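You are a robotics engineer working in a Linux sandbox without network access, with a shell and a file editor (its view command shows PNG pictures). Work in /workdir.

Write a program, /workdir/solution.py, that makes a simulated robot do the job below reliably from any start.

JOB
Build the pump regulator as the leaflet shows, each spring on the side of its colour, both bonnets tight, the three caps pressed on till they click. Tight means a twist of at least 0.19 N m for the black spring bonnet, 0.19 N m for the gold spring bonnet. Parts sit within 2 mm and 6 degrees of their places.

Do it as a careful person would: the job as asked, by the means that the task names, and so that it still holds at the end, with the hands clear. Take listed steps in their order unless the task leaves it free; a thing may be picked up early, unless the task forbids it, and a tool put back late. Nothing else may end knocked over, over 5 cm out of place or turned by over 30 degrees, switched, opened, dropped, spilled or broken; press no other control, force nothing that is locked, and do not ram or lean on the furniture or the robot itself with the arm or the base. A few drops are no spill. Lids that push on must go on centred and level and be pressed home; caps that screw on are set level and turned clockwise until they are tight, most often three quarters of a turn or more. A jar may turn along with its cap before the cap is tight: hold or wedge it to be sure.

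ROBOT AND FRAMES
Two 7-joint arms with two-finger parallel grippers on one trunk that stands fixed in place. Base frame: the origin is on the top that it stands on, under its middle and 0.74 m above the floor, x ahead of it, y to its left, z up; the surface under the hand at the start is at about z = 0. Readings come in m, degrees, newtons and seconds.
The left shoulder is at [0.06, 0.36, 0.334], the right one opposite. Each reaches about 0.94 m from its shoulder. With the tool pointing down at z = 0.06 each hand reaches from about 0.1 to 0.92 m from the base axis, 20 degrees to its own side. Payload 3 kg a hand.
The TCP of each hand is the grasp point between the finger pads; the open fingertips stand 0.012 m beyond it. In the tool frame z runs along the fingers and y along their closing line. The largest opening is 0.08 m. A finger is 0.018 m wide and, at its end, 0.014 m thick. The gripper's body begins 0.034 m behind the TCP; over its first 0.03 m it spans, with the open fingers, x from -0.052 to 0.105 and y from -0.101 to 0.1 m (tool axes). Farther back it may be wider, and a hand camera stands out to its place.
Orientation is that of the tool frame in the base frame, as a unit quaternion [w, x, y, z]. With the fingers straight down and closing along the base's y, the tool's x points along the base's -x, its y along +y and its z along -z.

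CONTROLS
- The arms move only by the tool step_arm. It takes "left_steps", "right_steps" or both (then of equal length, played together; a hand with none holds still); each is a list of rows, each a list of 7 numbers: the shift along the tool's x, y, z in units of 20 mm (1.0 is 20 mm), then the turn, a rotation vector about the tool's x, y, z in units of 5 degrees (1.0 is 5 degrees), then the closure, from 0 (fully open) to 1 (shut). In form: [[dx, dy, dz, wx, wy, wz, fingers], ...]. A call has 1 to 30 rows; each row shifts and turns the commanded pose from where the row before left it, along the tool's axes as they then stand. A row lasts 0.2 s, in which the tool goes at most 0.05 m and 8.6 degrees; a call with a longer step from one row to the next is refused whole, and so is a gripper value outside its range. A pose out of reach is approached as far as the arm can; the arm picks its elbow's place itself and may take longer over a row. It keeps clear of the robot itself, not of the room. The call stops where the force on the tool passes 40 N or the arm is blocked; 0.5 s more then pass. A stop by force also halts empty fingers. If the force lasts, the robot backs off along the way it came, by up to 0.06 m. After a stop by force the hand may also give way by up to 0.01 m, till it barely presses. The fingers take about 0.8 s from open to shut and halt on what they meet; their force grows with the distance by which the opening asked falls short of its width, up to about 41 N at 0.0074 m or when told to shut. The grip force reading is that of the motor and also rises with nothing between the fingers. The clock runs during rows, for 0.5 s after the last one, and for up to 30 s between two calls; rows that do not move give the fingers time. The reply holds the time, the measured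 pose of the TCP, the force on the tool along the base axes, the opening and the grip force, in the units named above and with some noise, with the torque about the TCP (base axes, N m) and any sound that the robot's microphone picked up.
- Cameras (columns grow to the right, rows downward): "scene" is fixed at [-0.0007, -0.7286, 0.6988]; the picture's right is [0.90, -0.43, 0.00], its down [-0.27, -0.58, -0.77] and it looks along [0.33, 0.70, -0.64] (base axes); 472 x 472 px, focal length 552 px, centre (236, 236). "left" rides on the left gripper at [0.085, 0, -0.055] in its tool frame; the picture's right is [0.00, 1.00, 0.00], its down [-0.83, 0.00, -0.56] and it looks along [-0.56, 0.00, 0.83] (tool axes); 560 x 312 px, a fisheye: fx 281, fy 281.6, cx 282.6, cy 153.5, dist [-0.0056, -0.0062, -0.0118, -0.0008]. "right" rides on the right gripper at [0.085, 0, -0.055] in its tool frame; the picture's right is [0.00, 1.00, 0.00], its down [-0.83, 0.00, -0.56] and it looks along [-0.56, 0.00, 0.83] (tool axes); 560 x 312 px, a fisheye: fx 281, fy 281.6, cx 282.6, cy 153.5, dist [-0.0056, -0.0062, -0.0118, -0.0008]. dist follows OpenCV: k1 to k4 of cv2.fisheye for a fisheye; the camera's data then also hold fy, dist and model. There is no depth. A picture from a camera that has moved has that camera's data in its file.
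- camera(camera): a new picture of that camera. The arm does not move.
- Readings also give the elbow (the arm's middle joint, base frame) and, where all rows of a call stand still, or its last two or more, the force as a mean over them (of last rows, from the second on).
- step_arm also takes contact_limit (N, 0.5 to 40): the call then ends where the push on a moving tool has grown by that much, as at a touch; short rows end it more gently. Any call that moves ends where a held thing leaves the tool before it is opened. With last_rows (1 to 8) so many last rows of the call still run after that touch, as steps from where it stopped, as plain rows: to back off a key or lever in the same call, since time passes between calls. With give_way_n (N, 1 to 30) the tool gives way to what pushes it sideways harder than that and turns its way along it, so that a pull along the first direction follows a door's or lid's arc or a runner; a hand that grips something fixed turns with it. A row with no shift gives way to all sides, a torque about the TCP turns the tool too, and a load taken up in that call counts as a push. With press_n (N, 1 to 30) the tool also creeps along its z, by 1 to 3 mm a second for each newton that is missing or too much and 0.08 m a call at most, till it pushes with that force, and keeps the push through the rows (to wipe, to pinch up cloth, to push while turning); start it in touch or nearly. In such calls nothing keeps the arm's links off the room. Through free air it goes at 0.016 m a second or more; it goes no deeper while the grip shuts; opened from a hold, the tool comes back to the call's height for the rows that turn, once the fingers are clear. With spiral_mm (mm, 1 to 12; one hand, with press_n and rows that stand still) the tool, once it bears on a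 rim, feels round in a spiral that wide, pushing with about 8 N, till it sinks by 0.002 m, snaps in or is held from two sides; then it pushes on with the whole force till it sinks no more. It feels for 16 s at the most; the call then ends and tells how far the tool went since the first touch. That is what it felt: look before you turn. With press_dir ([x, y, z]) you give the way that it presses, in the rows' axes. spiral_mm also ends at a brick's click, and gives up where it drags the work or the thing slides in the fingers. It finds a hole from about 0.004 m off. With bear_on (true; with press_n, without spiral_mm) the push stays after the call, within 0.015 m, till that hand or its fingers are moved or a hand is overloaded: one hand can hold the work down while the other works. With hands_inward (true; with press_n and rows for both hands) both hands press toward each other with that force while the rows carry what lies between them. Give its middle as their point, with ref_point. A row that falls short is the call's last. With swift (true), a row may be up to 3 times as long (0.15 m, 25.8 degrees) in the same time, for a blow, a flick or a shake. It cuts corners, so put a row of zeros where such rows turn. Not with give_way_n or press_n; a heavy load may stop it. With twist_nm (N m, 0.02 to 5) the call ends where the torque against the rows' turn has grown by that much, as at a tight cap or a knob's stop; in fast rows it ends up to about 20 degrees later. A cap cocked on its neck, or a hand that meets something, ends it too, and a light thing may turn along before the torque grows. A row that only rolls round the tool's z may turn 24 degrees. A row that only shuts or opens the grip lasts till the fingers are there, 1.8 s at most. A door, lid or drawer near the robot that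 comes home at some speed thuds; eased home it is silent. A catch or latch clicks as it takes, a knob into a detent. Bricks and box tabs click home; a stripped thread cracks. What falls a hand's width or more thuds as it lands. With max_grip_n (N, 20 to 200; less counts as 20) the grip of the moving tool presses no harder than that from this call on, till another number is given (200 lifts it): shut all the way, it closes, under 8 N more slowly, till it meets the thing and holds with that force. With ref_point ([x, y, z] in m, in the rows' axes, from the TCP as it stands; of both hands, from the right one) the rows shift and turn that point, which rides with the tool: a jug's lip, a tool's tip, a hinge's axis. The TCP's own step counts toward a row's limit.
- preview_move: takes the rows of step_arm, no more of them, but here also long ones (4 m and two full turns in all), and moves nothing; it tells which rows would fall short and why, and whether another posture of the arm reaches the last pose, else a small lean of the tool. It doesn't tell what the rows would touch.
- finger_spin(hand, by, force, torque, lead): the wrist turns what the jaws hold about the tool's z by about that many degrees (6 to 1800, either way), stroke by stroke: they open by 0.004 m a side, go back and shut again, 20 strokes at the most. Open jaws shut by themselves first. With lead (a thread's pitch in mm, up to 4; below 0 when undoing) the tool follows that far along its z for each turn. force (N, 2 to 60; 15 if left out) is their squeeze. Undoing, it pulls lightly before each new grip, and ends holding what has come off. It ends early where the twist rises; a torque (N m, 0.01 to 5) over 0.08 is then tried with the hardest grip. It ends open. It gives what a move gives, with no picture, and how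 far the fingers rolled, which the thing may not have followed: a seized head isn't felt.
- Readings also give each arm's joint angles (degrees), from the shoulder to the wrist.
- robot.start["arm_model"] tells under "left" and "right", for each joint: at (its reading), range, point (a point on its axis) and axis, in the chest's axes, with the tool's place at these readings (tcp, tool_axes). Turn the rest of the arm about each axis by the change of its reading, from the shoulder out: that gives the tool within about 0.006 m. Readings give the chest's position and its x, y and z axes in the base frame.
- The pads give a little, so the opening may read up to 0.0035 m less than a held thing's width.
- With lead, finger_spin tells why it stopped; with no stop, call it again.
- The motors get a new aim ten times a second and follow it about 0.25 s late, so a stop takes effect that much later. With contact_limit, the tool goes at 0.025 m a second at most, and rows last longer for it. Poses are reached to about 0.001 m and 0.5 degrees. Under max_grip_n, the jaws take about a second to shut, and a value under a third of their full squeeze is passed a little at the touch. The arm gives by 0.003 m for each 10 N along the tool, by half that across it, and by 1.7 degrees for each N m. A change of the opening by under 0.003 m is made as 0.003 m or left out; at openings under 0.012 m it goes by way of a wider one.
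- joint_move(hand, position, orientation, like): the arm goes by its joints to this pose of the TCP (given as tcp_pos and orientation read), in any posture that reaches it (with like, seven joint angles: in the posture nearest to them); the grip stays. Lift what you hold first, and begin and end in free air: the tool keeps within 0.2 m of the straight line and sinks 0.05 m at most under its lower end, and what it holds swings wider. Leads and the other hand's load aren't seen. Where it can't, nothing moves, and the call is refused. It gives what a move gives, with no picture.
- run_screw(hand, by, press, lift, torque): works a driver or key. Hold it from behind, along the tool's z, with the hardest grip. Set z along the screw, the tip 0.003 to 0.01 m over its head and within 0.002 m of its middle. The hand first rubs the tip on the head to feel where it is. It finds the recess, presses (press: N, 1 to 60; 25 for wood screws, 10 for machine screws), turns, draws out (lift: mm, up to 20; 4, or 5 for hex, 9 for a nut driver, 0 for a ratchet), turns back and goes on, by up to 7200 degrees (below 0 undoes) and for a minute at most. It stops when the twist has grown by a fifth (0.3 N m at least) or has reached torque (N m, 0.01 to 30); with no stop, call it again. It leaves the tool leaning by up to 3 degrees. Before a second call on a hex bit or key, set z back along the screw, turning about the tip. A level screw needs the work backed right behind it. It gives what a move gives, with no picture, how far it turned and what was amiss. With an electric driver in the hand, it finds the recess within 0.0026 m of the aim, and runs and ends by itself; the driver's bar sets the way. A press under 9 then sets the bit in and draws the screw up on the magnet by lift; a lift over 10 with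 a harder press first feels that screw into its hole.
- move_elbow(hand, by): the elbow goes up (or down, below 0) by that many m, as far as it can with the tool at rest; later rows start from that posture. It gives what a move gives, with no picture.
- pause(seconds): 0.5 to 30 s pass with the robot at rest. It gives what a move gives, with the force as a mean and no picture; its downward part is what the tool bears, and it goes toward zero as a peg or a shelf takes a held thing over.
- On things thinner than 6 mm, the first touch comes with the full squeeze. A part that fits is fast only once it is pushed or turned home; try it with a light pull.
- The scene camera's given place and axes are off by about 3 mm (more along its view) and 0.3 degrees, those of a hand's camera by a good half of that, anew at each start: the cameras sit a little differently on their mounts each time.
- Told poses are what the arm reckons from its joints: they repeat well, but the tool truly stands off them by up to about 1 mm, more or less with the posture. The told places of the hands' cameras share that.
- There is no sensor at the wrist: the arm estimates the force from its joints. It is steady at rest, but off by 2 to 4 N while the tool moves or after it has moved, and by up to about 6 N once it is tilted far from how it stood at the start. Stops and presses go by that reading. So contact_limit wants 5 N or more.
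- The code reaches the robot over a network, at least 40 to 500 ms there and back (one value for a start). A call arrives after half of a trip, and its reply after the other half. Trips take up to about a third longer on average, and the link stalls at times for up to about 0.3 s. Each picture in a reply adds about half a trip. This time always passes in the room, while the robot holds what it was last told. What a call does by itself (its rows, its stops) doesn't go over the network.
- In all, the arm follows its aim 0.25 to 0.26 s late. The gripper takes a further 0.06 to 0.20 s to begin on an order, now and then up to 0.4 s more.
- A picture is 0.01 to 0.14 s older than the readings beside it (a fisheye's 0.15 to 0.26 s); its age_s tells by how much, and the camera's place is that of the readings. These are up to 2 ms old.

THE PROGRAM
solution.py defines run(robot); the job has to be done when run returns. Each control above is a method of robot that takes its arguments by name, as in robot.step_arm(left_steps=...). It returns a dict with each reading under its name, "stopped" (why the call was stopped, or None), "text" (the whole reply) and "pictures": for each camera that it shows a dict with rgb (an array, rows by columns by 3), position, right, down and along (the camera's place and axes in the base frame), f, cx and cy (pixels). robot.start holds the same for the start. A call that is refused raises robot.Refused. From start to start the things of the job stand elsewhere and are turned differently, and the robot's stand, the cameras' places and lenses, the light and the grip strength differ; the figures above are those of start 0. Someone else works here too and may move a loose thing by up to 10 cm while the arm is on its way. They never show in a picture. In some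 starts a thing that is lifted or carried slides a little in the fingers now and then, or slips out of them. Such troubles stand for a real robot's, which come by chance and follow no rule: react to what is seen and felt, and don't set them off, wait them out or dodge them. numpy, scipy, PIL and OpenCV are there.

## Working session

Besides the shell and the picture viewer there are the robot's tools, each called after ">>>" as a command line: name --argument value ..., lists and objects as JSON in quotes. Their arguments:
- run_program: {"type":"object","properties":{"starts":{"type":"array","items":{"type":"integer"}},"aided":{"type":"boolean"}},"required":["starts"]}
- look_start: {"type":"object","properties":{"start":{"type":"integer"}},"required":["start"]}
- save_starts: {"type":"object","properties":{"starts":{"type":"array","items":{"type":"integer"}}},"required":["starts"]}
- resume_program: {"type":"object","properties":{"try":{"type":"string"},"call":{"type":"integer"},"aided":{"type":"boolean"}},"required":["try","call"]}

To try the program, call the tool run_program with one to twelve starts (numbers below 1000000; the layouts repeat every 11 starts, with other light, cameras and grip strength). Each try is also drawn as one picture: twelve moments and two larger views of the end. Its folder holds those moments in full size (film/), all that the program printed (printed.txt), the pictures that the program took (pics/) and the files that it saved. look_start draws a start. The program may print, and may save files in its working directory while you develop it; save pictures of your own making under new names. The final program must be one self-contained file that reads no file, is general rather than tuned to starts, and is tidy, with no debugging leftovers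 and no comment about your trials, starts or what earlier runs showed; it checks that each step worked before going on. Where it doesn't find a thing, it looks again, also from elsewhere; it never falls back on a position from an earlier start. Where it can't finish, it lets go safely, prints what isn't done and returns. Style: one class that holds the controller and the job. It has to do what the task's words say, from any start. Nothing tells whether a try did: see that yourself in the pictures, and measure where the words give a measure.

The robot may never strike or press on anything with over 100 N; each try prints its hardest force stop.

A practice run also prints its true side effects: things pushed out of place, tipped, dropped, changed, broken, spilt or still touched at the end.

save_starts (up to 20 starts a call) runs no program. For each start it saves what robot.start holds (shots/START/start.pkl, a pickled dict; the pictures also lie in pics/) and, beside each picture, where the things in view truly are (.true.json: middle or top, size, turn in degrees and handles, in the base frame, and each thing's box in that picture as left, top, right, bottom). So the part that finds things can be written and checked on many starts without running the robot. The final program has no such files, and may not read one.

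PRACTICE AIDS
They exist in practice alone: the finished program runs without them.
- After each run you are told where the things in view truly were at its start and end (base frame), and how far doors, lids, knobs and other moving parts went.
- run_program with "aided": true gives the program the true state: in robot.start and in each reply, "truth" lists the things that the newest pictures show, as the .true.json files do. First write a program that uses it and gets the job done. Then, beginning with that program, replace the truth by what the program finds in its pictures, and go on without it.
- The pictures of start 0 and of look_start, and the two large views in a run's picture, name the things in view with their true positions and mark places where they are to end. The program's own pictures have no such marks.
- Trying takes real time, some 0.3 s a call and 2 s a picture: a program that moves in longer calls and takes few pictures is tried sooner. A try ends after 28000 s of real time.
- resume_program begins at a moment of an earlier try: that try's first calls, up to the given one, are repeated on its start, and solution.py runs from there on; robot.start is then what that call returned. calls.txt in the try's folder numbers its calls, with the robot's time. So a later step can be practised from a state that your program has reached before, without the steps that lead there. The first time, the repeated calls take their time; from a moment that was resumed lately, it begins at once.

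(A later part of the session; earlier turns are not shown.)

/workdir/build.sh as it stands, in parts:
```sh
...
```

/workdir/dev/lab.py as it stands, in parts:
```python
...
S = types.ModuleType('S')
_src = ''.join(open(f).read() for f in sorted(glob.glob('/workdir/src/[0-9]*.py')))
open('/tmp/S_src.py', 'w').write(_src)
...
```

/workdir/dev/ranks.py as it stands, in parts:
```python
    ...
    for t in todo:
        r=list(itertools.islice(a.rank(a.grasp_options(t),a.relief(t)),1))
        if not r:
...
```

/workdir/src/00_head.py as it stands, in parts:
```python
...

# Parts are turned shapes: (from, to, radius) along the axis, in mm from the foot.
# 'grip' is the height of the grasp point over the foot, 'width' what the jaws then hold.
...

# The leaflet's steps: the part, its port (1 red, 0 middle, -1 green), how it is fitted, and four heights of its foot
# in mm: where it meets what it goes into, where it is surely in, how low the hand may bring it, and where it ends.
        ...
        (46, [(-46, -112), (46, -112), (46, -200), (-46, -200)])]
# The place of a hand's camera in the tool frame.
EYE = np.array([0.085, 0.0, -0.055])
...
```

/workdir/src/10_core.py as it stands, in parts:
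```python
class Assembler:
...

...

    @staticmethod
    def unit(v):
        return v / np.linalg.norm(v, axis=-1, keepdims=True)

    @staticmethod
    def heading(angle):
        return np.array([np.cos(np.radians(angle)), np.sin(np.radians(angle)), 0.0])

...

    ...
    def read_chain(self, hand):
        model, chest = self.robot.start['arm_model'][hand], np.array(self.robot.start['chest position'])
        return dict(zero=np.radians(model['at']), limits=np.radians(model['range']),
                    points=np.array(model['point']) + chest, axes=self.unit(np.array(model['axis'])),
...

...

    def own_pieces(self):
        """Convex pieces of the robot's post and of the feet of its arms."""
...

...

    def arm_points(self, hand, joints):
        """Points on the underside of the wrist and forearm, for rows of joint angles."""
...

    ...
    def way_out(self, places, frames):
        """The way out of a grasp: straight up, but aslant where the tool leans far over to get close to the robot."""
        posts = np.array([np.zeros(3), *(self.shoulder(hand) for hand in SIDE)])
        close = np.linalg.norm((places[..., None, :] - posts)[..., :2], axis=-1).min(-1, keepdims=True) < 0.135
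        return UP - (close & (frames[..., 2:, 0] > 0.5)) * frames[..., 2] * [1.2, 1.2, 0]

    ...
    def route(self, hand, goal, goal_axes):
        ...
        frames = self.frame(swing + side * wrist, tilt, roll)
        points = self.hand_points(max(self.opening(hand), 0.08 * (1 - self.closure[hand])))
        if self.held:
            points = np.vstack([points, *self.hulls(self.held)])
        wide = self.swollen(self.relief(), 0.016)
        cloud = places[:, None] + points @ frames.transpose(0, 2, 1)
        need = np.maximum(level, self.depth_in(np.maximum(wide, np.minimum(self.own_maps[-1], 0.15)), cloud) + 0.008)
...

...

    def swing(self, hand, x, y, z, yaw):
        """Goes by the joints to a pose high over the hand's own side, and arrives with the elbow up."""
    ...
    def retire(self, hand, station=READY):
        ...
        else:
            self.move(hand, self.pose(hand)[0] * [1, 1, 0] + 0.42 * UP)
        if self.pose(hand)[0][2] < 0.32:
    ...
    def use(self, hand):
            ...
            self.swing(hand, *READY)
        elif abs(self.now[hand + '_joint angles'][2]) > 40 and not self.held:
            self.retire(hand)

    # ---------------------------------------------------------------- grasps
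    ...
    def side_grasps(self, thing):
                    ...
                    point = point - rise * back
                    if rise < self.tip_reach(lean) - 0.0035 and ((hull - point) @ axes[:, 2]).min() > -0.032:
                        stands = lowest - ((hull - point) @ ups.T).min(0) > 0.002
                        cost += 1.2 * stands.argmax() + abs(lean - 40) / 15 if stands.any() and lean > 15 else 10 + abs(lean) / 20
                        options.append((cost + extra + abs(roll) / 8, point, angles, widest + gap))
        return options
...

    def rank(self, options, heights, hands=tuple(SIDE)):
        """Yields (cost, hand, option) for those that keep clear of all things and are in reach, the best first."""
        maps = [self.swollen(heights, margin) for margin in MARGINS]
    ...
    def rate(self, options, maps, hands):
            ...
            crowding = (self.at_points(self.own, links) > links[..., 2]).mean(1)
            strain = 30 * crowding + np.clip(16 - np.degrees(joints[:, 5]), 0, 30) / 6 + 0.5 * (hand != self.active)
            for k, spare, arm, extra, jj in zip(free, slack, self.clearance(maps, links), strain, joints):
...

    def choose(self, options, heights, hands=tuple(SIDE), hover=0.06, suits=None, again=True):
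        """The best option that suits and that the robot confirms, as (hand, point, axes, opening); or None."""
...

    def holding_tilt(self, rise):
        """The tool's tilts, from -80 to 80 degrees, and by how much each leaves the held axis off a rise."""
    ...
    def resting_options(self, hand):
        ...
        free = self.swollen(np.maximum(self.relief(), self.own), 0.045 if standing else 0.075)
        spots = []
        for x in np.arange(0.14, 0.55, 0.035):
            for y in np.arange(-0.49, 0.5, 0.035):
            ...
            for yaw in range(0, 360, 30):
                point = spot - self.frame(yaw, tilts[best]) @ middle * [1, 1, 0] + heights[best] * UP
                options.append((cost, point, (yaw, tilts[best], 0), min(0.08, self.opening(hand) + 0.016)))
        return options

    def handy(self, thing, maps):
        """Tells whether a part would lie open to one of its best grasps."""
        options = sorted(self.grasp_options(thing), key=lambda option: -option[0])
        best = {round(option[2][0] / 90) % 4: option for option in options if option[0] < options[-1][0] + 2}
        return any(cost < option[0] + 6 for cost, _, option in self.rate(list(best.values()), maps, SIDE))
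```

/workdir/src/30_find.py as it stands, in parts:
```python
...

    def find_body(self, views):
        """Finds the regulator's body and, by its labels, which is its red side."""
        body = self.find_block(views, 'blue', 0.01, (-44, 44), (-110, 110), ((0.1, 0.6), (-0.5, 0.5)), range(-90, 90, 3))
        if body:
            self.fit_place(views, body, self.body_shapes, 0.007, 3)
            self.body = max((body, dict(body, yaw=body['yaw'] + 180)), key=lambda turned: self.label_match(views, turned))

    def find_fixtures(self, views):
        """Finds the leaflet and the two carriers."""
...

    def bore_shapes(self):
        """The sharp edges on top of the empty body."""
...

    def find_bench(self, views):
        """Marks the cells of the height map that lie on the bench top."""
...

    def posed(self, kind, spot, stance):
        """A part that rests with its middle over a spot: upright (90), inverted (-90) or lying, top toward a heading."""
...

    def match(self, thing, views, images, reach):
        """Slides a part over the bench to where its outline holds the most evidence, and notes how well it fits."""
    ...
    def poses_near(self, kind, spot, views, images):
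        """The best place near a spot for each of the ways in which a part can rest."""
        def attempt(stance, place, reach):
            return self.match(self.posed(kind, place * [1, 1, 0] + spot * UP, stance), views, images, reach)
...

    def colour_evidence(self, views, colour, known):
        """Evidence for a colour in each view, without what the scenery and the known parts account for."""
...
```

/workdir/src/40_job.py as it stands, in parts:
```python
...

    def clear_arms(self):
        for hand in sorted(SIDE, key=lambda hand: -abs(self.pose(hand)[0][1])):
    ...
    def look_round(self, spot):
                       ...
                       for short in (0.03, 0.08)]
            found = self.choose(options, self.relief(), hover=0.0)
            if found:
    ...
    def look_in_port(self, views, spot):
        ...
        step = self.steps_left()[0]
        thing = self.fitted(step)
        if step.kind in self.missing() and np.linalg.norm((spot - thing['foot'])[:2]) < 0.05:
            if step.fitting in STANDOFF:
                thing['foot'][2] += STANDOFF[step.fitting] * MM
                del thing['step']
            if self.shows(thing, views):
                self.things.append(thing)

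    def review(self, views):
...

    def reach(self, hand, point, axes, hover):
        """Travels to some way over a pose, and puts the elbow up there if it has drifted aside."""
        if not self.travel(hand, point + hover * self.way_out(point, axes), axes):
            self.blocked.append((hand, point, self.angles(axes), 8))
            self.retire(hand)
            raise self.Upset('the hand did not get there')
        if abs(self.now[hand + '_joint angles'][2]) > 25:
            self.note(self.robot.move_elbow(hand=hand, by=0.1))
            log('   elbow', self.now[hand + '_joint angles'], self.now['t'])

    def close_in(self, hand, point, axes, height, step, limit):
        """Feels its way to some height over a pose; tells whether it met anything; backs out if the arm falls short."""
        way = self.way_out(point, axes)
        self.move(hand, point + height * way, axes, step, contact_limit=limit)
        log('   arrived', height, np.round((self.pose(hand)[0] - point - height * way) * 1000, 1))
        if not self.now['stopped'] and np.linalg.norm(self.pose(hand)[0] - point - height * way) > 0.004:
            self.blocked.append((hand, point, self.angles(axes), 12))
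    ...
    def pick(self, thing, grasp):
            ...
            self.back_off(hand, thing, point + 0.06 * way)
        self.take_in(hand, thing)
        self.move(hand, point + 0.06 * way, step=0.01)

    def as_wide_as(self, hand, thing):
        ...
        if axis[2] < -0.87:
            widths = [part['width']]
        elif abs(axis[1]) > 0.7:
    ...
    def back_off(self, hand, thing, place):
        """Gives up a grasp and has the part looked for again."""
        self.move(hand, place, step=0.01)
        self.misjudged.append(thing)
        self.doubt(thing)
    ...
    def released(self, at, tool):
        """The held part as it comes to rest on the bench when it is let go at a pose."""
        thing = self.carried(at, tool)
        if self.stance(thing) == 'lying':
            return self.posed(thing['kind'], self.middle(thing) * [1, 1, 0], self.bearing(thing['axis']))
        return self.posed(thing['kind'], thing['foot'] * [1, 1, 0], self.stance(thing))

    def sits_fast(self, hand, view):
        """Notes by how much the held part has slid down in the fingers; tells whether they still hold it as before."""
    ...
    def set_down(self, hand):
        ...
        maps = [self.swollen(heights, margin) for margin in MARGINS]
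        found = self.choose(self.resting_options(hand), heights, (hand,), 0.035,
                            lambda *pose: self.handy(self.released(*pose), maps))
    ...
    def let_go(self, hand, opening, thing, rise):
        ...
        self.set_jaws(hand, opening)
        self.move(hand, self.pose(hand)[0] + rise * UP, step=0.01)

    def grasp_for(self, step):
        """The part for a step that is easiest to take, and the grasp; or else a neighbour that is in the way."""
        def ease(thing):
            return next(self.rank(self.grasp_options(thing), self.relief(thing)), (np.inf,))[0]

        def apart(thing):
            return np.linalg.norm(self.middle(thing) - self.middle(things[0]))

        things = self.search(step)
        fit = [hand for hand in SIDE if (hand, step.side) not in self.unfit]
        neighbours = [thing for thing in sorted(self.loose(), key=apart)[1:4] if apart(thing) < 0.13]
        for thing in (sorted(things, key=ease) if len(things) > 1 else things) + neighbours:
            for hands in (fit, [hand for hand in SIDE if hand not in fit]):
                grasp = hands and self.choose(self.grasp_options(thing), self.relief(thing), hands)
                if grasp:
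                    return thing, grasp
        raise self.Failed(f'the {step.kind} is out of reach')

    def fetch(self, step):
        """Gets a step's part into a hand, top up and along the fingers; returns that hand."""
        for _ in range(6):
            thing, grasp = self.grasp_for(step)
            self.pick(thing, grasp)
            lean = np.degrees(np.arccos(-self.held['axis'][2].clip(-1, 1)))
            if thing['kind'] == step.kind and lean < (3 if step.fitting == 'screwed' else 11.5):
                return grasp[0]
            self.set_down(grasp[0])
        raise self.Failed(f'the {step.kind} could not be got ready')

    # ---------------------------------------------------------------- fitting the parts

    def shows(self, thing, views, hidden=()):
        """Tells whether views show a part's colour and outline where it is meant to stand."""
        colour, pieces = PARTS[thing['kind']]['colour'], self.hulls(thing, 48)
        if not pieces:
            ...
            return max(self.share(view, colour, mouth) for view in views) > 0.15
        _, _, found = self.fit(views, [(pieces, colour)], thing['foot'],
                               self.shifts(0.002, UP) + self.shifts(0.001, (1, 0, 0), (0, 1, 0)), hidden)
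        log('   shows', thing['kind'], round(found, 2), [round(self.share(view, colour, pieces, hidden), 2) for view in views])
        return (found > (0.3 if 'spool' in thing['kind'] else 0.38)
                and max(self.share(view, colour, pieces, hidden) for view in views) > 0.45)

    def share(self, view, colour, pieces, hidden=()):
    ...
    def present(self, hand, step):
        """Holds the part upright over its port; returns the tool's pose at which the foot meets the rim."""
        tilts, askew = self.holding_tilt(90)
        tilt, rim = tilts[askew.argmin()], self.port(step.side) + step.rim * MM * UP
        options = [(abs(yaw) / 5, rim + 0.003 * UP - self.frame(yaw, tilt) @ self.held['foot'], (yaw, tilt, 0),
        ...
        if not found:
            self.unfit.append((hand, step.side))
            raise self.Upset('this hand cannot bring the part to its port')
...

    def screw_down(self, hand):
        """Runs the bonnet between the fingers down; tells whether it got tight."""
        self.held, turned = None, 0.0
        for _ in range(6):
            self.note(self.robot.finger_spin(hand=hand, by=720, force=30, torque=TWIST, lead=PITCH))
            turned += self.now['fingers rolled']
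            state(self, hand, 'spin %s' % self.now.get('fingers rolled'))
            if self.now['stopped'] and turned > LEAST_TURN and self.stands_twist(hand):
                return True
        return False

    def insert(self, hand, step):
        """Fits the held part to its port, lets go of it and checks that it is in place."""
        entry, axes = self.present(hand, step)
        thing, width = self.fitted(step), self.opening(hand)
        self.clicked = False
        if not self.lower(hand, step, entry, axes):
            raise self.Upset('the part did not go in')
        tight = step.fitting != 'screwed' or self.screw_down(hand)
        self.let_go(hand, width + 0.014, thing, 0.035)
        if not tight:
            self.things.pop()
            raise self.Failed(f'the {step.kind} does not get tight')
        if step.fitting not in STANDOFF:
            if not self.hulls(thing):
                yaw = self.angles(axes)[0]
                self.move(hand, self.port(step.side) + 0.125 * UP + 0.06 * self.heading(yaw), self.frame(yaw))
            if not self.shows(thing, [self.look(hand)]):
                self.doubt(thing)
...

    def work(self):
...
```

```bash
cd /workdir && cp -r src src_v2 && cat > /tmp/ed.py <<'EOF'
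def sub(path, old, new, count=1):
    p = '/workdir/src/' + path
    s = open(p).read()
    assert s.count(old) >= 1, (path, old[:80], 'not found')
    assert count != 1 or s.count(old) == 1, (path, old[:80], s.count(old))
    open(p, 'w').write(s.replace(old, new))
def between(path, start, end, new):
    p = '/workdir/src/' + path
    s = open(p).read()
    assert s.count(start) == 1, (start, s.count(start))
    i = s.index(start); j = s.index(end, i + 1) if end else len(s)
    open(p, 'w').write(s[:i] + new + s[j:])
EOF
cat > /tmp/e1.py <<'EOF'
import sys; sys.path.insert(0,'/tmp')
from ed import *
# ---- A
between('00_head.py', "# Parts are turned shapes", "# The leaflet's steps", '''# A part is a turned shape; its rings are (from, to, radius) along the axis, in mm from the foot. 'grip' is the height
# of the grasp point over the foot, 'width' what the jaws then hold, 'lies' the slopes in degrees at which it can lie.
Part = namedtuple('Part', 'colour rings grip width lies')
PARTS = {
    'damping jet': Part('brass', [(0, 18, 6.5)], 21, 13, [0]),
    'jet cap': Part('yellow', [(0, 8, 6.5), (8, 11, 12), (11, 23, 9)], 24.5, 18, [39, -15]),
    'pressure spool': Part('grey', [(0, 43, 6), (43, 53, 4)], 46, 12, [0]),
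    'flow spool': Part('grey', [(0, 43, 7.5), (43, 53, 4)], 46, 15, [0]),
    'spring seat': Part('brass', [(0, 9, 10.5), (9, 15, 6.3)], 14, 21, [0, -35]),
    'red regulator spring': Part('red', [(0, 36, 10)], 30, 20, [0]),
    'green regulator spring': Part('green', [(0, 36, 10)], 30, 20, [0]),
    'spring guide': Part('grey', [(0, 12, 6.3), (12, 21, 10.5)], 25, 21, [21]),
    'black spring bonnet': Part('grey', [(0, 47, 16.5), (47, 73, 17.5), (73, 84, 6)], 64, 35, [1]),
    'gold spring bonnet': Part('brass', [(0, 47, 18.5), (47, 73, 19.5), (73, 84, 8)], 64, 39, [1]),
    'red tamper cap': Part('red', [(0, 18, 10.5)], 17, 21, [0]),
    'green tamper cap': Part('green', [(0, 18, 12.5)], 17, 25, [0]),
}

''')
import re
for f in ('10_core.py','20_see.py','30_find.py','40_job.py'):
    p='/workdir/src/'+f; s=open(p).read()
    s=re.sub(r"\['(rings|colour|grip)'\]", r".\1", s)
    s=s.replace("part['width']","part.width")
    open(p,'w').write(s)
between('30_find.py', "    def posed(self", "    def match(self", '''    def posed(self, kind, spot, slope, heading=0.0):
        """A part that rests with its middle over a spot, its axis rising at a slope toward a heading."""
        axis = self.heading(heading) * np.cos(np.radians(slope)) + UP * np.sin(np.radians(slope))
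        thing = dict(kind=kind, foot=spot - axis * self.length(kind) / 2, axis=axis)
        thing['foot'][2] += spot[2] - np.vstack(self.hulls(thing))[:, 2].min()
        return thing

''')
between('30_find.py', "        def attempt(stance, place, reach):", "    def colour_evidence(", '''        def best(slope, headings, place, reach):
            things = [self.posed(kind, place * [1, 1, 0] + spot * UP, slope, heading) for heading in headings]
            return max((self.match(thing, views, images, reach) for thing in things), key=lambda thing: thing['score'])

        plain, length = len(PARTS[kind].rings) == 1, self.length(kind)
        poses = [best(slope, [0], spot, 0.012) for slope in ([90] if plain or length > 0.03 else [90, -90])]
        for slope in PARTS[kind].lies:
            rough = best(slope, range(0, 180 if plain else 360, 20), spot, 0.008 + length / 3)
            for flip in [0] if plain else [0, 180]:
                thing = best(slope, self.bearing(rough['axis']) + flip + np.array([-8, 0, 8]), self.middle(rough), 0.008)
                poses.append(best(slope, self.bearing(thing['axis']) + np.array([-4, 0, 4]), self.middle(thing), 0.004))
        return poses

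''')
between('40_job.py', "        thing = self.carried(at, tool)\n        if self.stance(thing) == 'lying':", "    def sits_fast(", '''        thing = self.carried(at, tool)
        slope = min([90, -90, *PARTS[thing['kind']].lies], key=lambda slope: abs(slope - self.slope(thing['axis'][2])))
        spot = thing['foot'] if slope == 90 else self.middle(thing)
        return self.posed(thing['kind'], spot * [1, 1, 0], slope, self.bearing(thing['axis']))

''')
sub('10_core.py', '''    @staticmethod
    def wrap(''', '''    @staticmethod
    def slope(rise):
        """The angle over the level of a direction, given by its upward part."""
        return np.degrees(np.arcsin(np.clip(rise, -1, 1)))

    @staticmethod
    def wrap(''')
between('10_core.py', "    def holding_tilt(", "        spots = []\n", '''    def slopes_held(self):
        """The slope of the held part's axis at each of the TILTS of the tool."""
        return self.slope(self.frame(0.0, TILTS)[:, 2] @ self.held['axis'])

    def resting_tilt(self, hand):
        """The tilt at which the hand sets its part down as nearly upright as it can, and the tool's height then."""
        kind, ups = self.held['kind'], self.frame(0.0, TILTS)[:, 2]
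        heights = -(np.vstack(self.hulls(self.held)) @ ups.T).min(0)
        possible = heights + (self.hand_points(self.opening(hand)) @ ups.T).min(0) > 0.0012
        for slope in (90, *PARTS[kind].lies):
            askew = np.where(possible, np.abs(self.slopes_held() - slope), 999)
            if askew.min() <= (self.safe_slant(kind) if slope == 90 else 8):
                break
        best = np.argmin(askew + 0.01 * np.abs(TILTS))
        return TILTS[best], heights[best]

    def resting_options(self, hand):
        """Ways to set the held part down on a free spot."""
        tilt, height = self.resting_tilt(hand)
        here, middle = self.pose(hand)[0], self.middle(self.held)
        free = self.swollen(np.maximum(self.relief(), self.own), 0.045)
''')
sub('10_core.py', '''                point = spot - self.frame(yaw, tilts[best]) @ middle * [1, 1, 0] + heights[best] * UP
                options.append((cost, point, (yaw, tilts[best], 0), min(0.08, self.opening(hand) + 0.016)))''',
'''                point = spot - self.frame(yaw, tilt) @ middle * [1, 1, 0] + height * UP
                options.append((cost, point, (yaw, tilt, 0), min(0.08, self.opening(hand) + 0.016)))''')
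sub('00_head.py', "# The place of a hand's camera", "# The tilts of the tool, in degrees, that are weighed for a held part.\nTILTS = np.arange(-80, 80.1, 0.25)\n# The place of a hand's camera")
sub('40_job.py', '''        tilts, askew = self.holding_tilt(90)
        tilt, rim = tilts[askew.argmin()], self.port(step.side) + step.rim * MM * UP''', '''        tilt, rim = TILTS[self.slopes_held().argmax()], self.port(step.side) + step.rim * MM * UP''')
sub('10_core.py', '''                    if rise < self.tip_reach(lean) - 0.0035 and ((hull - point) @ axes[:, 2]).min() > -0.032:
                        stands = lowest - ((hull - point) @ ups.T).min(0) > 0.002
                        cost += 1.2 * stands.argmax() + abs(lean - 40) / 15 if stands.any() and lean > 15 else 10 + abs(lean) / 20
''', '''                    fits = ((hull - point) @ axes[:, 2]).min() > -0.032 and point[2] + (points @ axes[2]).min() > 0
                    if fits and rise < self.tip_reach(lean) - 0.0035:
                        stands = (lowest - ((hull - point) @ ups.T).min(0) > 0.002) & (lean > 15)
                        cost += 1.2 * stands.argmax() + abs(lean - 40) / 15 if stands.any() else 10 + abs(lean - 20) / 20
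''')
# ---- B
between('30_find.py', "    def find_body(", "    def find_fixtures(", '''    def find_body(self, views):
        """Finds the regulator's body; which is its red side is told later, from close by."""
        self.body = self.find_block(views, 'blue', 0.01, (-44, 44), (-110, 110), ((0.1, 0.6), (-0.5, 0.5)),
                                    range(-90, 90, 3))
        if self.body:
            self.fit_place(views, self.body, self.body_shapes, 0.007, 3)

''')
between('30_find.py', "    def bore_shapes(", "    def find_bench(", '''    def bore_shapes(self, narrow):
        """The sharp edges on top of the empty body, with the narrow bore on a given side."""
        discs = [(0, 68, 6.7, 'dark'), (narrow, 77, 6.3, 'dark'), (-narrow, 77, 7.8, 'dark'),
                 (1, 78, 12.8, 'light'), (-1, 78, 12.8, 'light')]
        return [([self.circle(self.port(side) + z * MM * UP, UP, radius * MM, 48)], shade)
                for side, z, radius, shade in discs] + self.body_shapes(self.body)[1:]

    def calibrate(self, hand, views):
        """Fits the body and the mounting error of a hand's camera to views; the narrow bore marks the red side."""
        def moves(view):
            return (self.shifts(size, (1, 0, 0), (0, 1, 0)) + self.turns(turn, self.body['centre'], UP)
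                    + self.shifts(-size, *view['tool'].T) + self.turns(-turn, view['at'], *view['tool'].T))

        camera = self.cameras[hand]
        for size, turn in ((0.005, 0.3), (0.003, 0.6), (0.0015, 0.4), (0.001, 0.4)):
            fits = {narrow: self.align(views, self.bore_shapes(narrow), moves) for narrow in (1, -1)}
            narrow = max(fits, key=lambda narrow: fits[narrow][1])
            amounts, found = fits[narrow]
            log('   sides', [round(fit[1], 2) for fit in fits.values()])
            self.body = dict(centre=self.body['centre'] + size * np.append(amounts[:2], 0),
                             yaw=self.body['yaw'] + turn * amounts[2] + 90 * (1 - narrow))
            camera.update(offset=camera['offset'] + size * amounts[3:6],
                          turn=Rotation.from_rotvec(np.radians(turn) * amounts[6:]).as_matrix() @ camera['turn'])
        log('calibrated', hand, self.body, camera['offset'], np.degrees(Rotation.from_matrix(camera['turn']).as_rotvec()), found)
        if found > 0.55:
            camera['body'] = self.body

''')
# ---- C
sub('10_core.py', "limits=np.radians(model['range']),", "limits=np.radians(np.add(model['range'], [4, -4])),")
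sub('10_core.py', "def rank(self, options, heights, hands=tuple(SIDE)):", "def rank(self, options, heights, hands):")
sub('10_core.py', '"""Yields (cost, hand, option) for those that keep clear of all things and are in reach, the best first."""', '"""Yields (cost, hand, option) for those that are free and in reach, the best first; hands come with a cost."""')
sub('10_core.py', "strain = 30 * crowding + np.clip(16 - np.degrees(joints[:, 5]), 0, 30) / 6 + 0.5 * (hand != self.active)", "strain = 30 * crowding + np.clip(16 - np.degrees(joints[:, 5]), 0, 30) / 6 + hands[hand]")
sub('10_core.py', "def choose(self, options, heights, hands=tuple(SIDE), hover=0.06, suits=None, again=True):", "def choose(self, options, heights, hands, hover=0.06, suits=None, again=True):")
sub('10_core.py', '''        elif abs(self.now[hand + '_joint angles'][2]) > 40 and not self.held:
            self.retire(hand)
''', '''        elif self.elbow_aside(hand) > (60 if self.held else 40):
            self.retire(hand)

    def elbow_aside(self, hand):
        return abs(self.now[hand + '_joint angles'][2])

    def either_hand(self):
        """Both hands, with what it costs to change over to one."""
        return {hand: 0.5 * (hand != self.active) for hand in SIDE}

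    def hands_for(self, step):
        """The hands that can bring a step's part right down into its port."""
        place = self.port(step.side) + (step.low + PARTS[step.kind].grip) * MM * UP
        return [hand for hand in SIDE if (hand, step) not in self.unfit
                and self.inverse(hand, place[None], self.frame([0.0]))[1][0] > 0] or list(SIDE)
''')
between('10_core.py', "    def handy(", None, '''    def handy(self, thing, maps):
        """Tells whether a part would lie open to one of its best grasps, for a hand that can fit it."""
        hands = self.hands_for(next(step for step in self.steps_left() if step.kind == thing['kind']))
        options = sorted(self.grasp_options(thing), key=lambda option: -option[0])
        best = {round(option[2][0] / 90) % 4: option for option in options if option[0] < options[-1][0] + 2}
        return any(cost < option[0] + 6
                   for cost, _, option in self.rate(list(best.values()), maps, dict.fromkeys(hands, 0)))
''')
sub('40_job.py', "found = self.choose(options, self.relief(), hover=0.0)", "found = self.choose(options, self.relief(), self.either_hand(), 0.0)")
sub('40_job.py', "(hand,), 0.0", "{hand: 0}, 0.0", 0)
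between('40_job.py', "    def reach(self", "    def close_in(", '''    def reach(self, hand, point, axes, hover):
        """Travels to some way over a pose, and arrives with the elbow up."""
        above = point + hover * self.way_out(point, axes)
        arrived = self.travel(hand, above, axes)
        if arrived and self.elbow_aside(hand) > 60:
            self.retire(hand)
            arrived = self.travel(hand, above, axes)
        if not arrived:
            self.blocked.append((hand, point, self.angles(axes), 8))
            self.retire(hand)
            raise self.Upset('the hand did not get there')
        if self.elbow_aside(hand) > 25:
            self.note(self.robot.move_elbow(hand=hand, by=0.1))
            log('   elbow', self.now[hand + '_joint angles'], self.now['t'])

''')
between('40_job.py', "    def grasp_for(self", "    # ---------------------------------------------------------------- fitting the parts", '''    def grasp_for(self, step):
        """The part for a step that is easiest to take, and the grasp; or else a neighbour that is in the way."""
        def ways(thing):
            handover = 9 * (self.stance(thing) == 'upright')
            hands = {hand: cost + handover * (hand not in able) for hand, cost in self.either_hand().items()}
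            return self.grasp_options(thing), self.relief(thing), hands

        def ease(thing):
            return next(self.rank(*ways(thing)), (np.inf,))[0]

        def apart(thing):
            return np.linalg.norm(self.middle(thing) - self.middle(things[0]))

        things, able = self.search(step), self.hands_for(step)
        neighbours = [thing for thing in sorted(self.loose(), key=apart)[1:4] if apart(thing) < 0.13]
        for thing in (sorted(things, key=ease) if len(things) > 1 else things) + neighbours:
            grasp = self.choose(*ways(thing))
            if grasp:
                return thing, grasp
        raise self.Failed(f'the {step.kind} is out of reach')

    def fetch(self, step):
        """Gets a step's part into a hand that can fit it, top up and along the fingers; returns that hand."""
        for _ in range(6):
            thing, grasp = self.grasp_for(step)
            self.pick(thing, grasp)
            hand, lean = grasp[0], 90 - self.slope(-self.held['axis'][2])
            straight = lean < (3 if step.fitting == 'screwed' else 11.5)
            if thing['kind'] == step.kind and straight and hand in self.hands_for(step):
                return hand
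            self.set_down(hand)
        raise self.Failed(f'the {step.kind} could not be got ready')

''')
sub('40_job.py', "self.unfit.append((hand, step.side))", "self.unfit.append((hand, step))")
# ---- E
sub('10_core.py', '''        posts = np.array([np.zeros(3), *(self.shoulder(hand) for hand in SIDE)])
        close = np.linalg.norm((places[..., None, :] - posts)[..., :2], axis=-1).min(-1, keepdims=True) < 0.135''',
'''        close = np.linalg.norm((places[..., None, :] - self.posts())[..., :2], axis=-1).min(-1, keepdims=True) < 0.135''')
sub('10_core.py', '''    def own_pieces(self):''', '''    def posts(self):
        return np.array([np.zeros(3), *(self.shoulder(hand) for hand in SIDE)])

    def own_pieces(self):''')
sub('10_core.py', '''        points = self.hand_points(max(self.opening(hand), 0.08 * (1 - self.closure[hand])))
        if self.held:
            points = np.vstack([points, *self.hulls(self.held)])
        wide = self.swollen(self.relief(), 0.016)
        cloud = places[:, None] + points @ frames.transpose(0, 2, 1)''', '''        wide = self.swollen(self.relief(), 0.016)
        cloud = places[:, None] + self.load_points(hand) @ frames.transpose(0, 2, 1)''')
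sub('10_core.py', '''    def arm_points(self''', '''    def load_points(self, hand):
        """Points on a hand and on what it holds, in the tool frame."""
        points = self.hand_points(max(self.opening(hand), 0.08 * (1 - self.closure[hand])))
        return np.vstack([points, *(self.hulls(self.held) if self.held else [])])

    def arm_points(self''')
sub('10_core.py', '''    def swing(self''', '''    def lift(self, hand, goal, step=0.01):
        """Raises the tool to a place; if the robot itself is in the way, it steps aside from the nearest post."""
        stop = self.move(hand, goal, step=step)
        at, tool = self.pose(hand)
        if at[2] > goal[2] - 0.01 or 'force' in str(stop):
            return
        away = self.bearing(min(at - self.posts(), key=np.linalg.norm))
        room, cloud = self.swollen(self.relief(), 0.002), at + self.load_points(hand) @ tool.T
        log('   sidestep', at, stop)
        for turn, rise in product((0, 40, -40, 70, -70), (0.03, 0.005)):
            way = np.linspace(0.2, 1, 9)[:, None, None] * (0.06 * self.heading(away + turn) + rise * UP)
            aside = at + way[-1, 0]
            if self.depth_in(room, cloud + way).max() < 0 and self.reachable(hand, [(aside, tool)]):
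                self.move(hand, aside, step=0.01, contact_limit=8)
                self.move(hand, self.pose(hand)[0] * [1, 1, 0] + max(goal[2], aside[2]) * UP, step=step)
                return

    def swing(self''')
sub('10_core.py', "self.move(hand, self.pose(hand)[0] * [1, 1, 0] + 0.42 * UP)", "self.lift(hand, self.pose(hand)[0] * [1, 1, 0] + 0.42 * UP, 0.02)")
sub('40_job.py', '''        self.take_in(hand, thing)
        self.move(hand, point + 0.06 * way, step=0.01)''', '''        self.take_in(hand, thing)
        self.lift(hand, point + 0.06 * way)''')
sub('40_job.py', '''        self.move(hand, place, step=0.01)
        self.misjudged''', '''        self.lift(hand, place)
        self.misjudged''')
sub('40_job.py', "self.move(hand, self.pose(hand)[0] + rise * UP, step=0.01)", "self.lift(hand, self.pose(hand)[0] + rise * UP)")
# ---- F
sub('40_job.py', '''        _, _, found = self.fit(views, [(pieces, colour)], thing['foot'],''', '''        if 'spool' in thing['kind']:
            return self.bore_light(thing['foot'] * [1, 1, 0] + 0.078 * UP, views) > 0.55
        _, _, found = self.fit(views, [(pieces, colour)], thing['foot'],''')
sub('40_job.py', '''        return (found > (0.3 if 'spool' in thing['kind'] else 0.38)
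                and max(self.share(view, colour, pieces, hidden) for view in views) > 0.45)
''', '''        return found > 0.36 and max(self.share(view, colour, pieces, hidden) for view in views) > 0.45

    def bore_light(self, mouth, views):
        """How bright a bore's mouth is beside its boss: dark when it is empty, bright with a spool in it."""
        rings, ratios = np.stack([self.circle(mouth, UP, radius * MM) for radius in (4.5, 10.3)]), []
        for view in views:
            pixels = self.project(view, rings)
            if self.sample(view['clear'].astype(np.uint8), pixels).mean() > 0.7:
                bore, boss = np.median(self.sample(view['rgb'], pixels).max(2), 1)
                ratios.append(bore / (boss + 1))
        log('   bore', np.round(ratios, 2))
        return np.median(ratios or [0.0])
''')
# ---- D
between('40_job.py', "    def screw_down(self", "    def work(self", '''    def screw_down(self, hand):
        """Runs the bonnet between the fingers down; tells whether it got tight."""
        self.held = None
        for _ in range(5):
            self.note(self.robot.finger_spin(hand=hand, by=720, force=20, torque=TWIST, lead=PITCH))
            self.turned += self.now['fingers rolled']
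            state(self, hand, 'spin %s' % self.now.get('fingers rolled'))
            if self.now['stopped'] and 'twist' not in self.now['stopped']:
                return False
            if self.now['stopped'] and self.turned > LEAST_TURN and self.stands_twist(hand):
                return True
        self.turned = 0.0 if self.turned < 360 else max(self.turned, LEAST_TURN + 1)
        return False

    def grip_again(self, step):
        """Brings a hand back round a bonnet that has been started on its thread; returns that hand."""
        thing, part = self.search(step)[0], PARTS[step.kind]
        point = self.port(step.side) + (step.rest + 3 + part.grip) * MM * UP
        options = [(abs(yaw) / 5, point, (yaw, 0, 0), (part.width + 16) * MM) for yaw in range(-180, 180, 20)]
        self.retire(self.active)
        found = self.choose(options, self.relief(thing), dict.fromkeys(self.hands_for(step), 0), 0.045)
        if not found:
            raise self.Failed(f'the {step.kind} is out of reach')
        hand, _, axes, opening = found
        self.closure[hand] = 1 - opening / 0.08
        self.reach(hand, point, axes, 0.045)
        for height in (0.035, 0.0):
            if self.close_in(hand, point, axes, height, 0.005, 8):
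                self.lift(hand, point + 0.045 * UP)
                raise self.Upset('the fingers do not get round the bonnet')
            self.settle(hand, point + height * UP, axes)
        self.things = self.others(thing)
        return hand

    def insert(self, hand, step):
        """Brings the held part into its port."""
        entry, axes = self.present(hand, step)
        self.clicked = False
        if not self.lower(hand, step, entry, axes):
            raise self.Upset('the part did not go in')

    def finish(self, hand, step):
        """Tightens a part if it is a bonnet, lets go of it and checks that it is in place."""
        thing, opening = self.fitted(step), (PARTS[step.kind].width + 13) * MM
        if step.fitting == 'screwed' and not self.screw_down(hand):
            self.let_go(hand, opening, self.started(step), 0.035)
            raise self.Upset('the bonnet is not tight yet')
        self.turned = 0.0
        self.let_go(hand, opening, thing, 0.035)
        if step.fitting not in STANDOFF:
            if not self.hulls(thing):
                yaw = self.angles(self.pose(hand)[1])[0]
                self.move(hand, self.port(step.side) + 0.125 * UP + 0.06 * self.heading(yaw), self.frame(yaw))
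            if not self.shows(thing, [self.look(hand)]):
                self.doubt(thing)
                raise self.Upset('the part is not in its place')

''')
sub('40_job.py', '''                self.insert(self.fetch(step), step)
''', '''                if self.turned:
                    hand = self.grip_again(step)
                else:
                    hand = self.fetch(step)
                    self.insert(hand, step)
                self.finish(hand, step)
''')
sub('10_core.py', "        self.clicked = False\n", "        self.clicked = False\n        self.turned = 0.0\n")
sub('40_job.py', '''    def clear_arms(self):''', '''    def started(self, step):
        """A cap or bonnet that stands in its port and has yet to be made fast."""
        thing = self.fitted(step)
        del thing['step']
        return dict(thing, foot=thing['foot'] + STANDOFF[step.fitting] * MM * UP)

    def clear_arms(self):''')
sub('40_job.py', '''        thing = self.fitted(step)
        if step.kind in self.missing() and np.linalg.norm((spot - thing['foot'])[:2]) < 0.05:
            if step.fitting in STANDOFF:
                thing['foot'][2] += STANDOFF[step.fitting] * MM
                del thing['step']
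            if self.shows(thing, views):
                self.things.append(thing)
''', '''        thing = self.started(step) if step.fitting in STANDOFF else self.fitted(step)
        near = np.linalg.norm((spot - thing['foot'])[:2]) < 0.05
        if near and step.kind in self.missing() and self.shows(thing, views):
            self.things.append(thing)
''')
EOF
python3 /tmp/e1.py && ./build.sh && sed -i 's/a.rank(a.grasp_options(t),a.relief(t))/a.rank(a.grasp_options(t),a.relief(t),dict(left=0,right=0))/g' dev/ranks.py && python3 dev/ranks.py && grep -n "\['rings'\]\|\['colour'\]\|\['grip'\]" dev/*.py | head
```

```text
0 6.5 
     damping jet [ 0.085 -0.011]: 17.3 l [350 -41   0] own 10.4 ((0.004), (0.0), 27, 45); 
     spring guide [ 0.38  -0.009]: 9.4 l [0 0 0] own 3.0 ((0.016), (0.0), 31, 16); 
     gold spring bonnet [0.206 0.022]: 12.2 r [-12. -27.  -8.] own 5.8 ((0.016), (0.0), 27, 36); 
     green tamper cap [ 0.257 -0.074]: 11.9 l [180 -10   0] own 6.0 ((0.016), (1.1), 27, 9);
1 5.6 
     spring seat [0.088 0.245]: 14.6 r [320 -56   0] own 8.7 ((0.007), (0.0), 42, 20); 
     black spring bonnet [ 0.488 -0.313]: 12.2 l [-33.  20.  15.] own 7.4 ((0.016), (0.0), 23, 46); 
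     gold spring bonnet [ 0.245 -0.015]: 18.8 l [-192.    0.    0.] own 13.0 ((0.016), (0.9), 16, 11);
2 8.1 
     damping jet [0.263 0.041]: 12.5 r [180   0   0] own 1.2 ((0.016), (0.8), 23, 11); 
     jet cap [0.132 0.244]: 10.2 r [160  18   0] own 5.5 ((0.007), (0.0), 54, 27); 
     green regulator spring [0.198 0.535]: 11.4 l [230  39   0] own 7.2 ((0.016), (0.0), 9, 46); 
     spring guide [0.382 0.195]: 9.4 r [0 0 0] own 3.0 ((0.016), (0.0), 52, 33); 
     red tamper cap [0.022 0.205]: 12.6 r [80  0  0] own 1.2 ((0.002), (1.0), 46, 23); 
     green tamper cap [0.256 0.193]: 11.2 r [180 -10   0] own 4.8 ((0.016), (0.0), 49, 22);
3 5.4 
     jet cap [0.116 0.007]: 11.5 r [200  33   0] own 6.8 ((0.007), (0.0), 24, 42); 
     gold spring bonnet [0.092 0.179]: 12.0 r [ 79. -20.  15.] own 5.6 ((0.004), (0.0), 56, 54);
4 6.4 
     spring guide [0.267 0.166]: 12.2 r [ 0 18  0] own 5.5 ((0.016), (0.0), 16, 19); 
     spring guide [0.362 0.43 ]: 9.1 r [70 18  0] own 5.5 ((0.016), (0.0), 18, 41); 
     black spring bonnet [ 0.34  -0.022]: 13.8 l [-7. 20. 15.] own 3.2 ((0.016), (0.0), 19, 23); 
     red tamper cap [0.306 0.253]: 14.4 r [ 90 -33   0] own 8.0 ((0.016), (0.0), 26, 90);
5 5.4 
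     spring seat [ 0.019 -0.115]: 8.7 l [90  0  0] own 1.2 ((0.007), (2.3), 29, 14); 
     spring guide [0.128 0.033]: 10.0 r [240  10   0] own 4.8 ((0.007), (0.4), 20, 22); 
     green tamper cap [ 0.319 -0.093]: 12.4 l [270 -10   0] own 6.0 ((0.016), (0.0), 45, 33);
6 7.5 
     damping jet [0.241 0.151]: 13.1 r [140 -33   0] own 6.8 ((0.016), (0.0), 54, 50); 
     spring guide [0.289 0.502]: 10.3 l [210  26   0] own 6.2 ((0.016), (0.0), 8, 33); 
     gold spring bonnet [0.401 0.099]: 17.7 r [-23.   0.   0.] own 13.0 ((0.016), (0.0), 38, 27); 
     green tamper cap [0.104 0.005]: 12.8 r [  0 -50   0] own 8.2 ((0.007), (0.0), 28, 52);
7 7.4 
     damping jet [0.316 0.008]: 14.3 l [280 -33   0] own 8.0 ((0.016), (0.0), 44, 56); 
     jet cap [0.146 0.434]: 15.0 l [ 40 -62   0] own 9.2 ((0.011), (0.0), 9, 58); 
     spring seat [0.241 0.084]: 9.5 r [170 -18   0] own 5.5 ((0.016), (0.2), 30, 15);
8 5.8 
     spring seat [0.398 0.054]: 12.6 l [340 -18   0] own 6.2 ((0.016), (0.0), 37, 37); 
     gold spring bonnet [0.237 0.007]: 18.7 r [165. -20.   0.] own 15.0 ((0.016), (0.0), 16, 17);
9 5.6 
     damping jet [ 0.379 -0.05 ]: 11.9 l [180  18   0] own 5.5 ((0.016), (0.0), 46, 39); 
     spring guide [0.31  0.058]: 10.4 r [70  0  0] own 0.0 ((0.016), (0.1), 30, 16);
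10 5.7 
     green regulator spring [0.279 0.477]: 11.1 r [260 -26   0] own 6.2 ((0.016), (0.0), 16, 32); 
     spring guide [0.38  0.092]: 9.4 r [0 0 0] own 3.0 ((0.016), (0.0), 44, 23); 
     black spring bonnet [ 0.391 -0.034]: 16.1 l [-83.  20.  -8.] own 3.8 ((0.016), (1.9), 32, 5);
dev/t_shown.py:7:    col = S.PARTS[thing['kind']]['colour']
dev/t_tri.py:21:                sh,_,f=a.fit([vs[k] for k in use],[(a.hulls(t2,48),S.PARTS[kind]['colour'])],th['foot'],a.shifts(r,*np.eye(3)[:free])); t2=dict(t2,foot=t2['foot']+sh)
```

```bash
cd /workdir && cat > /tmp/e2.py <<'EOF'
import sys; sys.path.insert(0,'/tmp')
from ed import *
sub('40_job.py', "        self.turned = 0.0 if self.turned < 360 else max(self.turned, LEAST_TURN + 1)\n", "        if self.turned < 90:\n            self.turned = 0.0\n")
EOF
python3 /tmp/e2.py && ./build.sh && python3 -m pyflakes solution.py 2>/dev/null; cat dev/sum.py
```

```text
"""One compact report per run: only what was out of the ordinary, and the extremes of the checks."""
import sys,re,glob,collections
for run in sys.argv[1:]:
  for d in sorted(glob.glob('/workdir/runs/'+run+'*')):
    L=open(d+'/log.txt').read().replace('np.float64','').replace('np.float32','').split('\n')
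    step='survey'; ev=collections.OrderedDict(); lo={}; pecks=collections.Counter(); press={}; spin=collections.Counter(); end=''; cal=[]
    def low(k,v): lo[k]=min(lo.get(k,9),v)
    def add(x): ev.setdefault(step,[]).append(x)
    for l in L:
        w=l.split()
        if not w: continue
        if w[0]=='=====': step=' '.join(w[1:-1])
        elif w[0]=='UPSET': add(' '.join(w[1:]).replace('the part ',''))
        elif w[0] in('LOST','TOUCH'): add(w[0])
        elif w[0]=='look' : add('LR')
        elif w[0]=='set': add('set'+w[2])
        elif w[0]=='leaflet' and step!='survey': add('SURVEY')
        elif w[0]=='calibrated': cal.append(round(float(w[-1]),2))
        elif w[0]=='peck': pecks[step]+=1
        elif w[0]=='press': press[step]=w[1]
        elif w[0]=='spin': spin[step]+=float(w[1])
        elif w[0]=='twist' and 'torque grew' not in l: add('NOT TIGHT')
        elif w[0]=='travel' and (' None ' not in l or float(re.search(r'miss (\S+)',l).group(1))>0.008): add('TRAVEL '+l[l.index('miss'):][:70])
        elif w[0]=='swing' and ' None ' not in l: add('SWING')
        elif w[0] in('sits','shows'):
            m=re.match(r'\s*\w+ ([a-z ]+) ([0-9.]+)',l); low(w[0]+' '+m.group(1).split()[-1],float(m.group(2)))
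            if w[0]=='sits':
                z=float(re.search(r'\[([^\]]*)\]',l).group(1).split()[2])
                if z<-1.5: add('slid %.1f'%z)
        elif w[0]=='confirm': low('confirm',float(re.search(r'edges (\S+)',l).group(1)))
        elif w[0]=='END': end=w[1]
        if 'passed its limit' in l and not l.strip().startswith('['): add('FORCE '+w[0]+' '+re.search(r'limit at (\d+)',l).group(1) if re.search(r'limit at (\d+)',l) else '')
    print('##',d.split('/')[-1],'L%d'%(int(d.split('start')[1])%11),'end',end,'cal',cal,'press',list(press.values()),'spin',[int(v) for v in spin.values()],'pecks',{k:v for k,v in pecks.items() if v>1})
    print('   low',{k:v for k,v in lo.items() if v<0.5})
    for k,v in ev.items():
        if not (len(v)==1 and v[0].startswith('set')): print('   ',k,':',', '.join(v)[:420])
```

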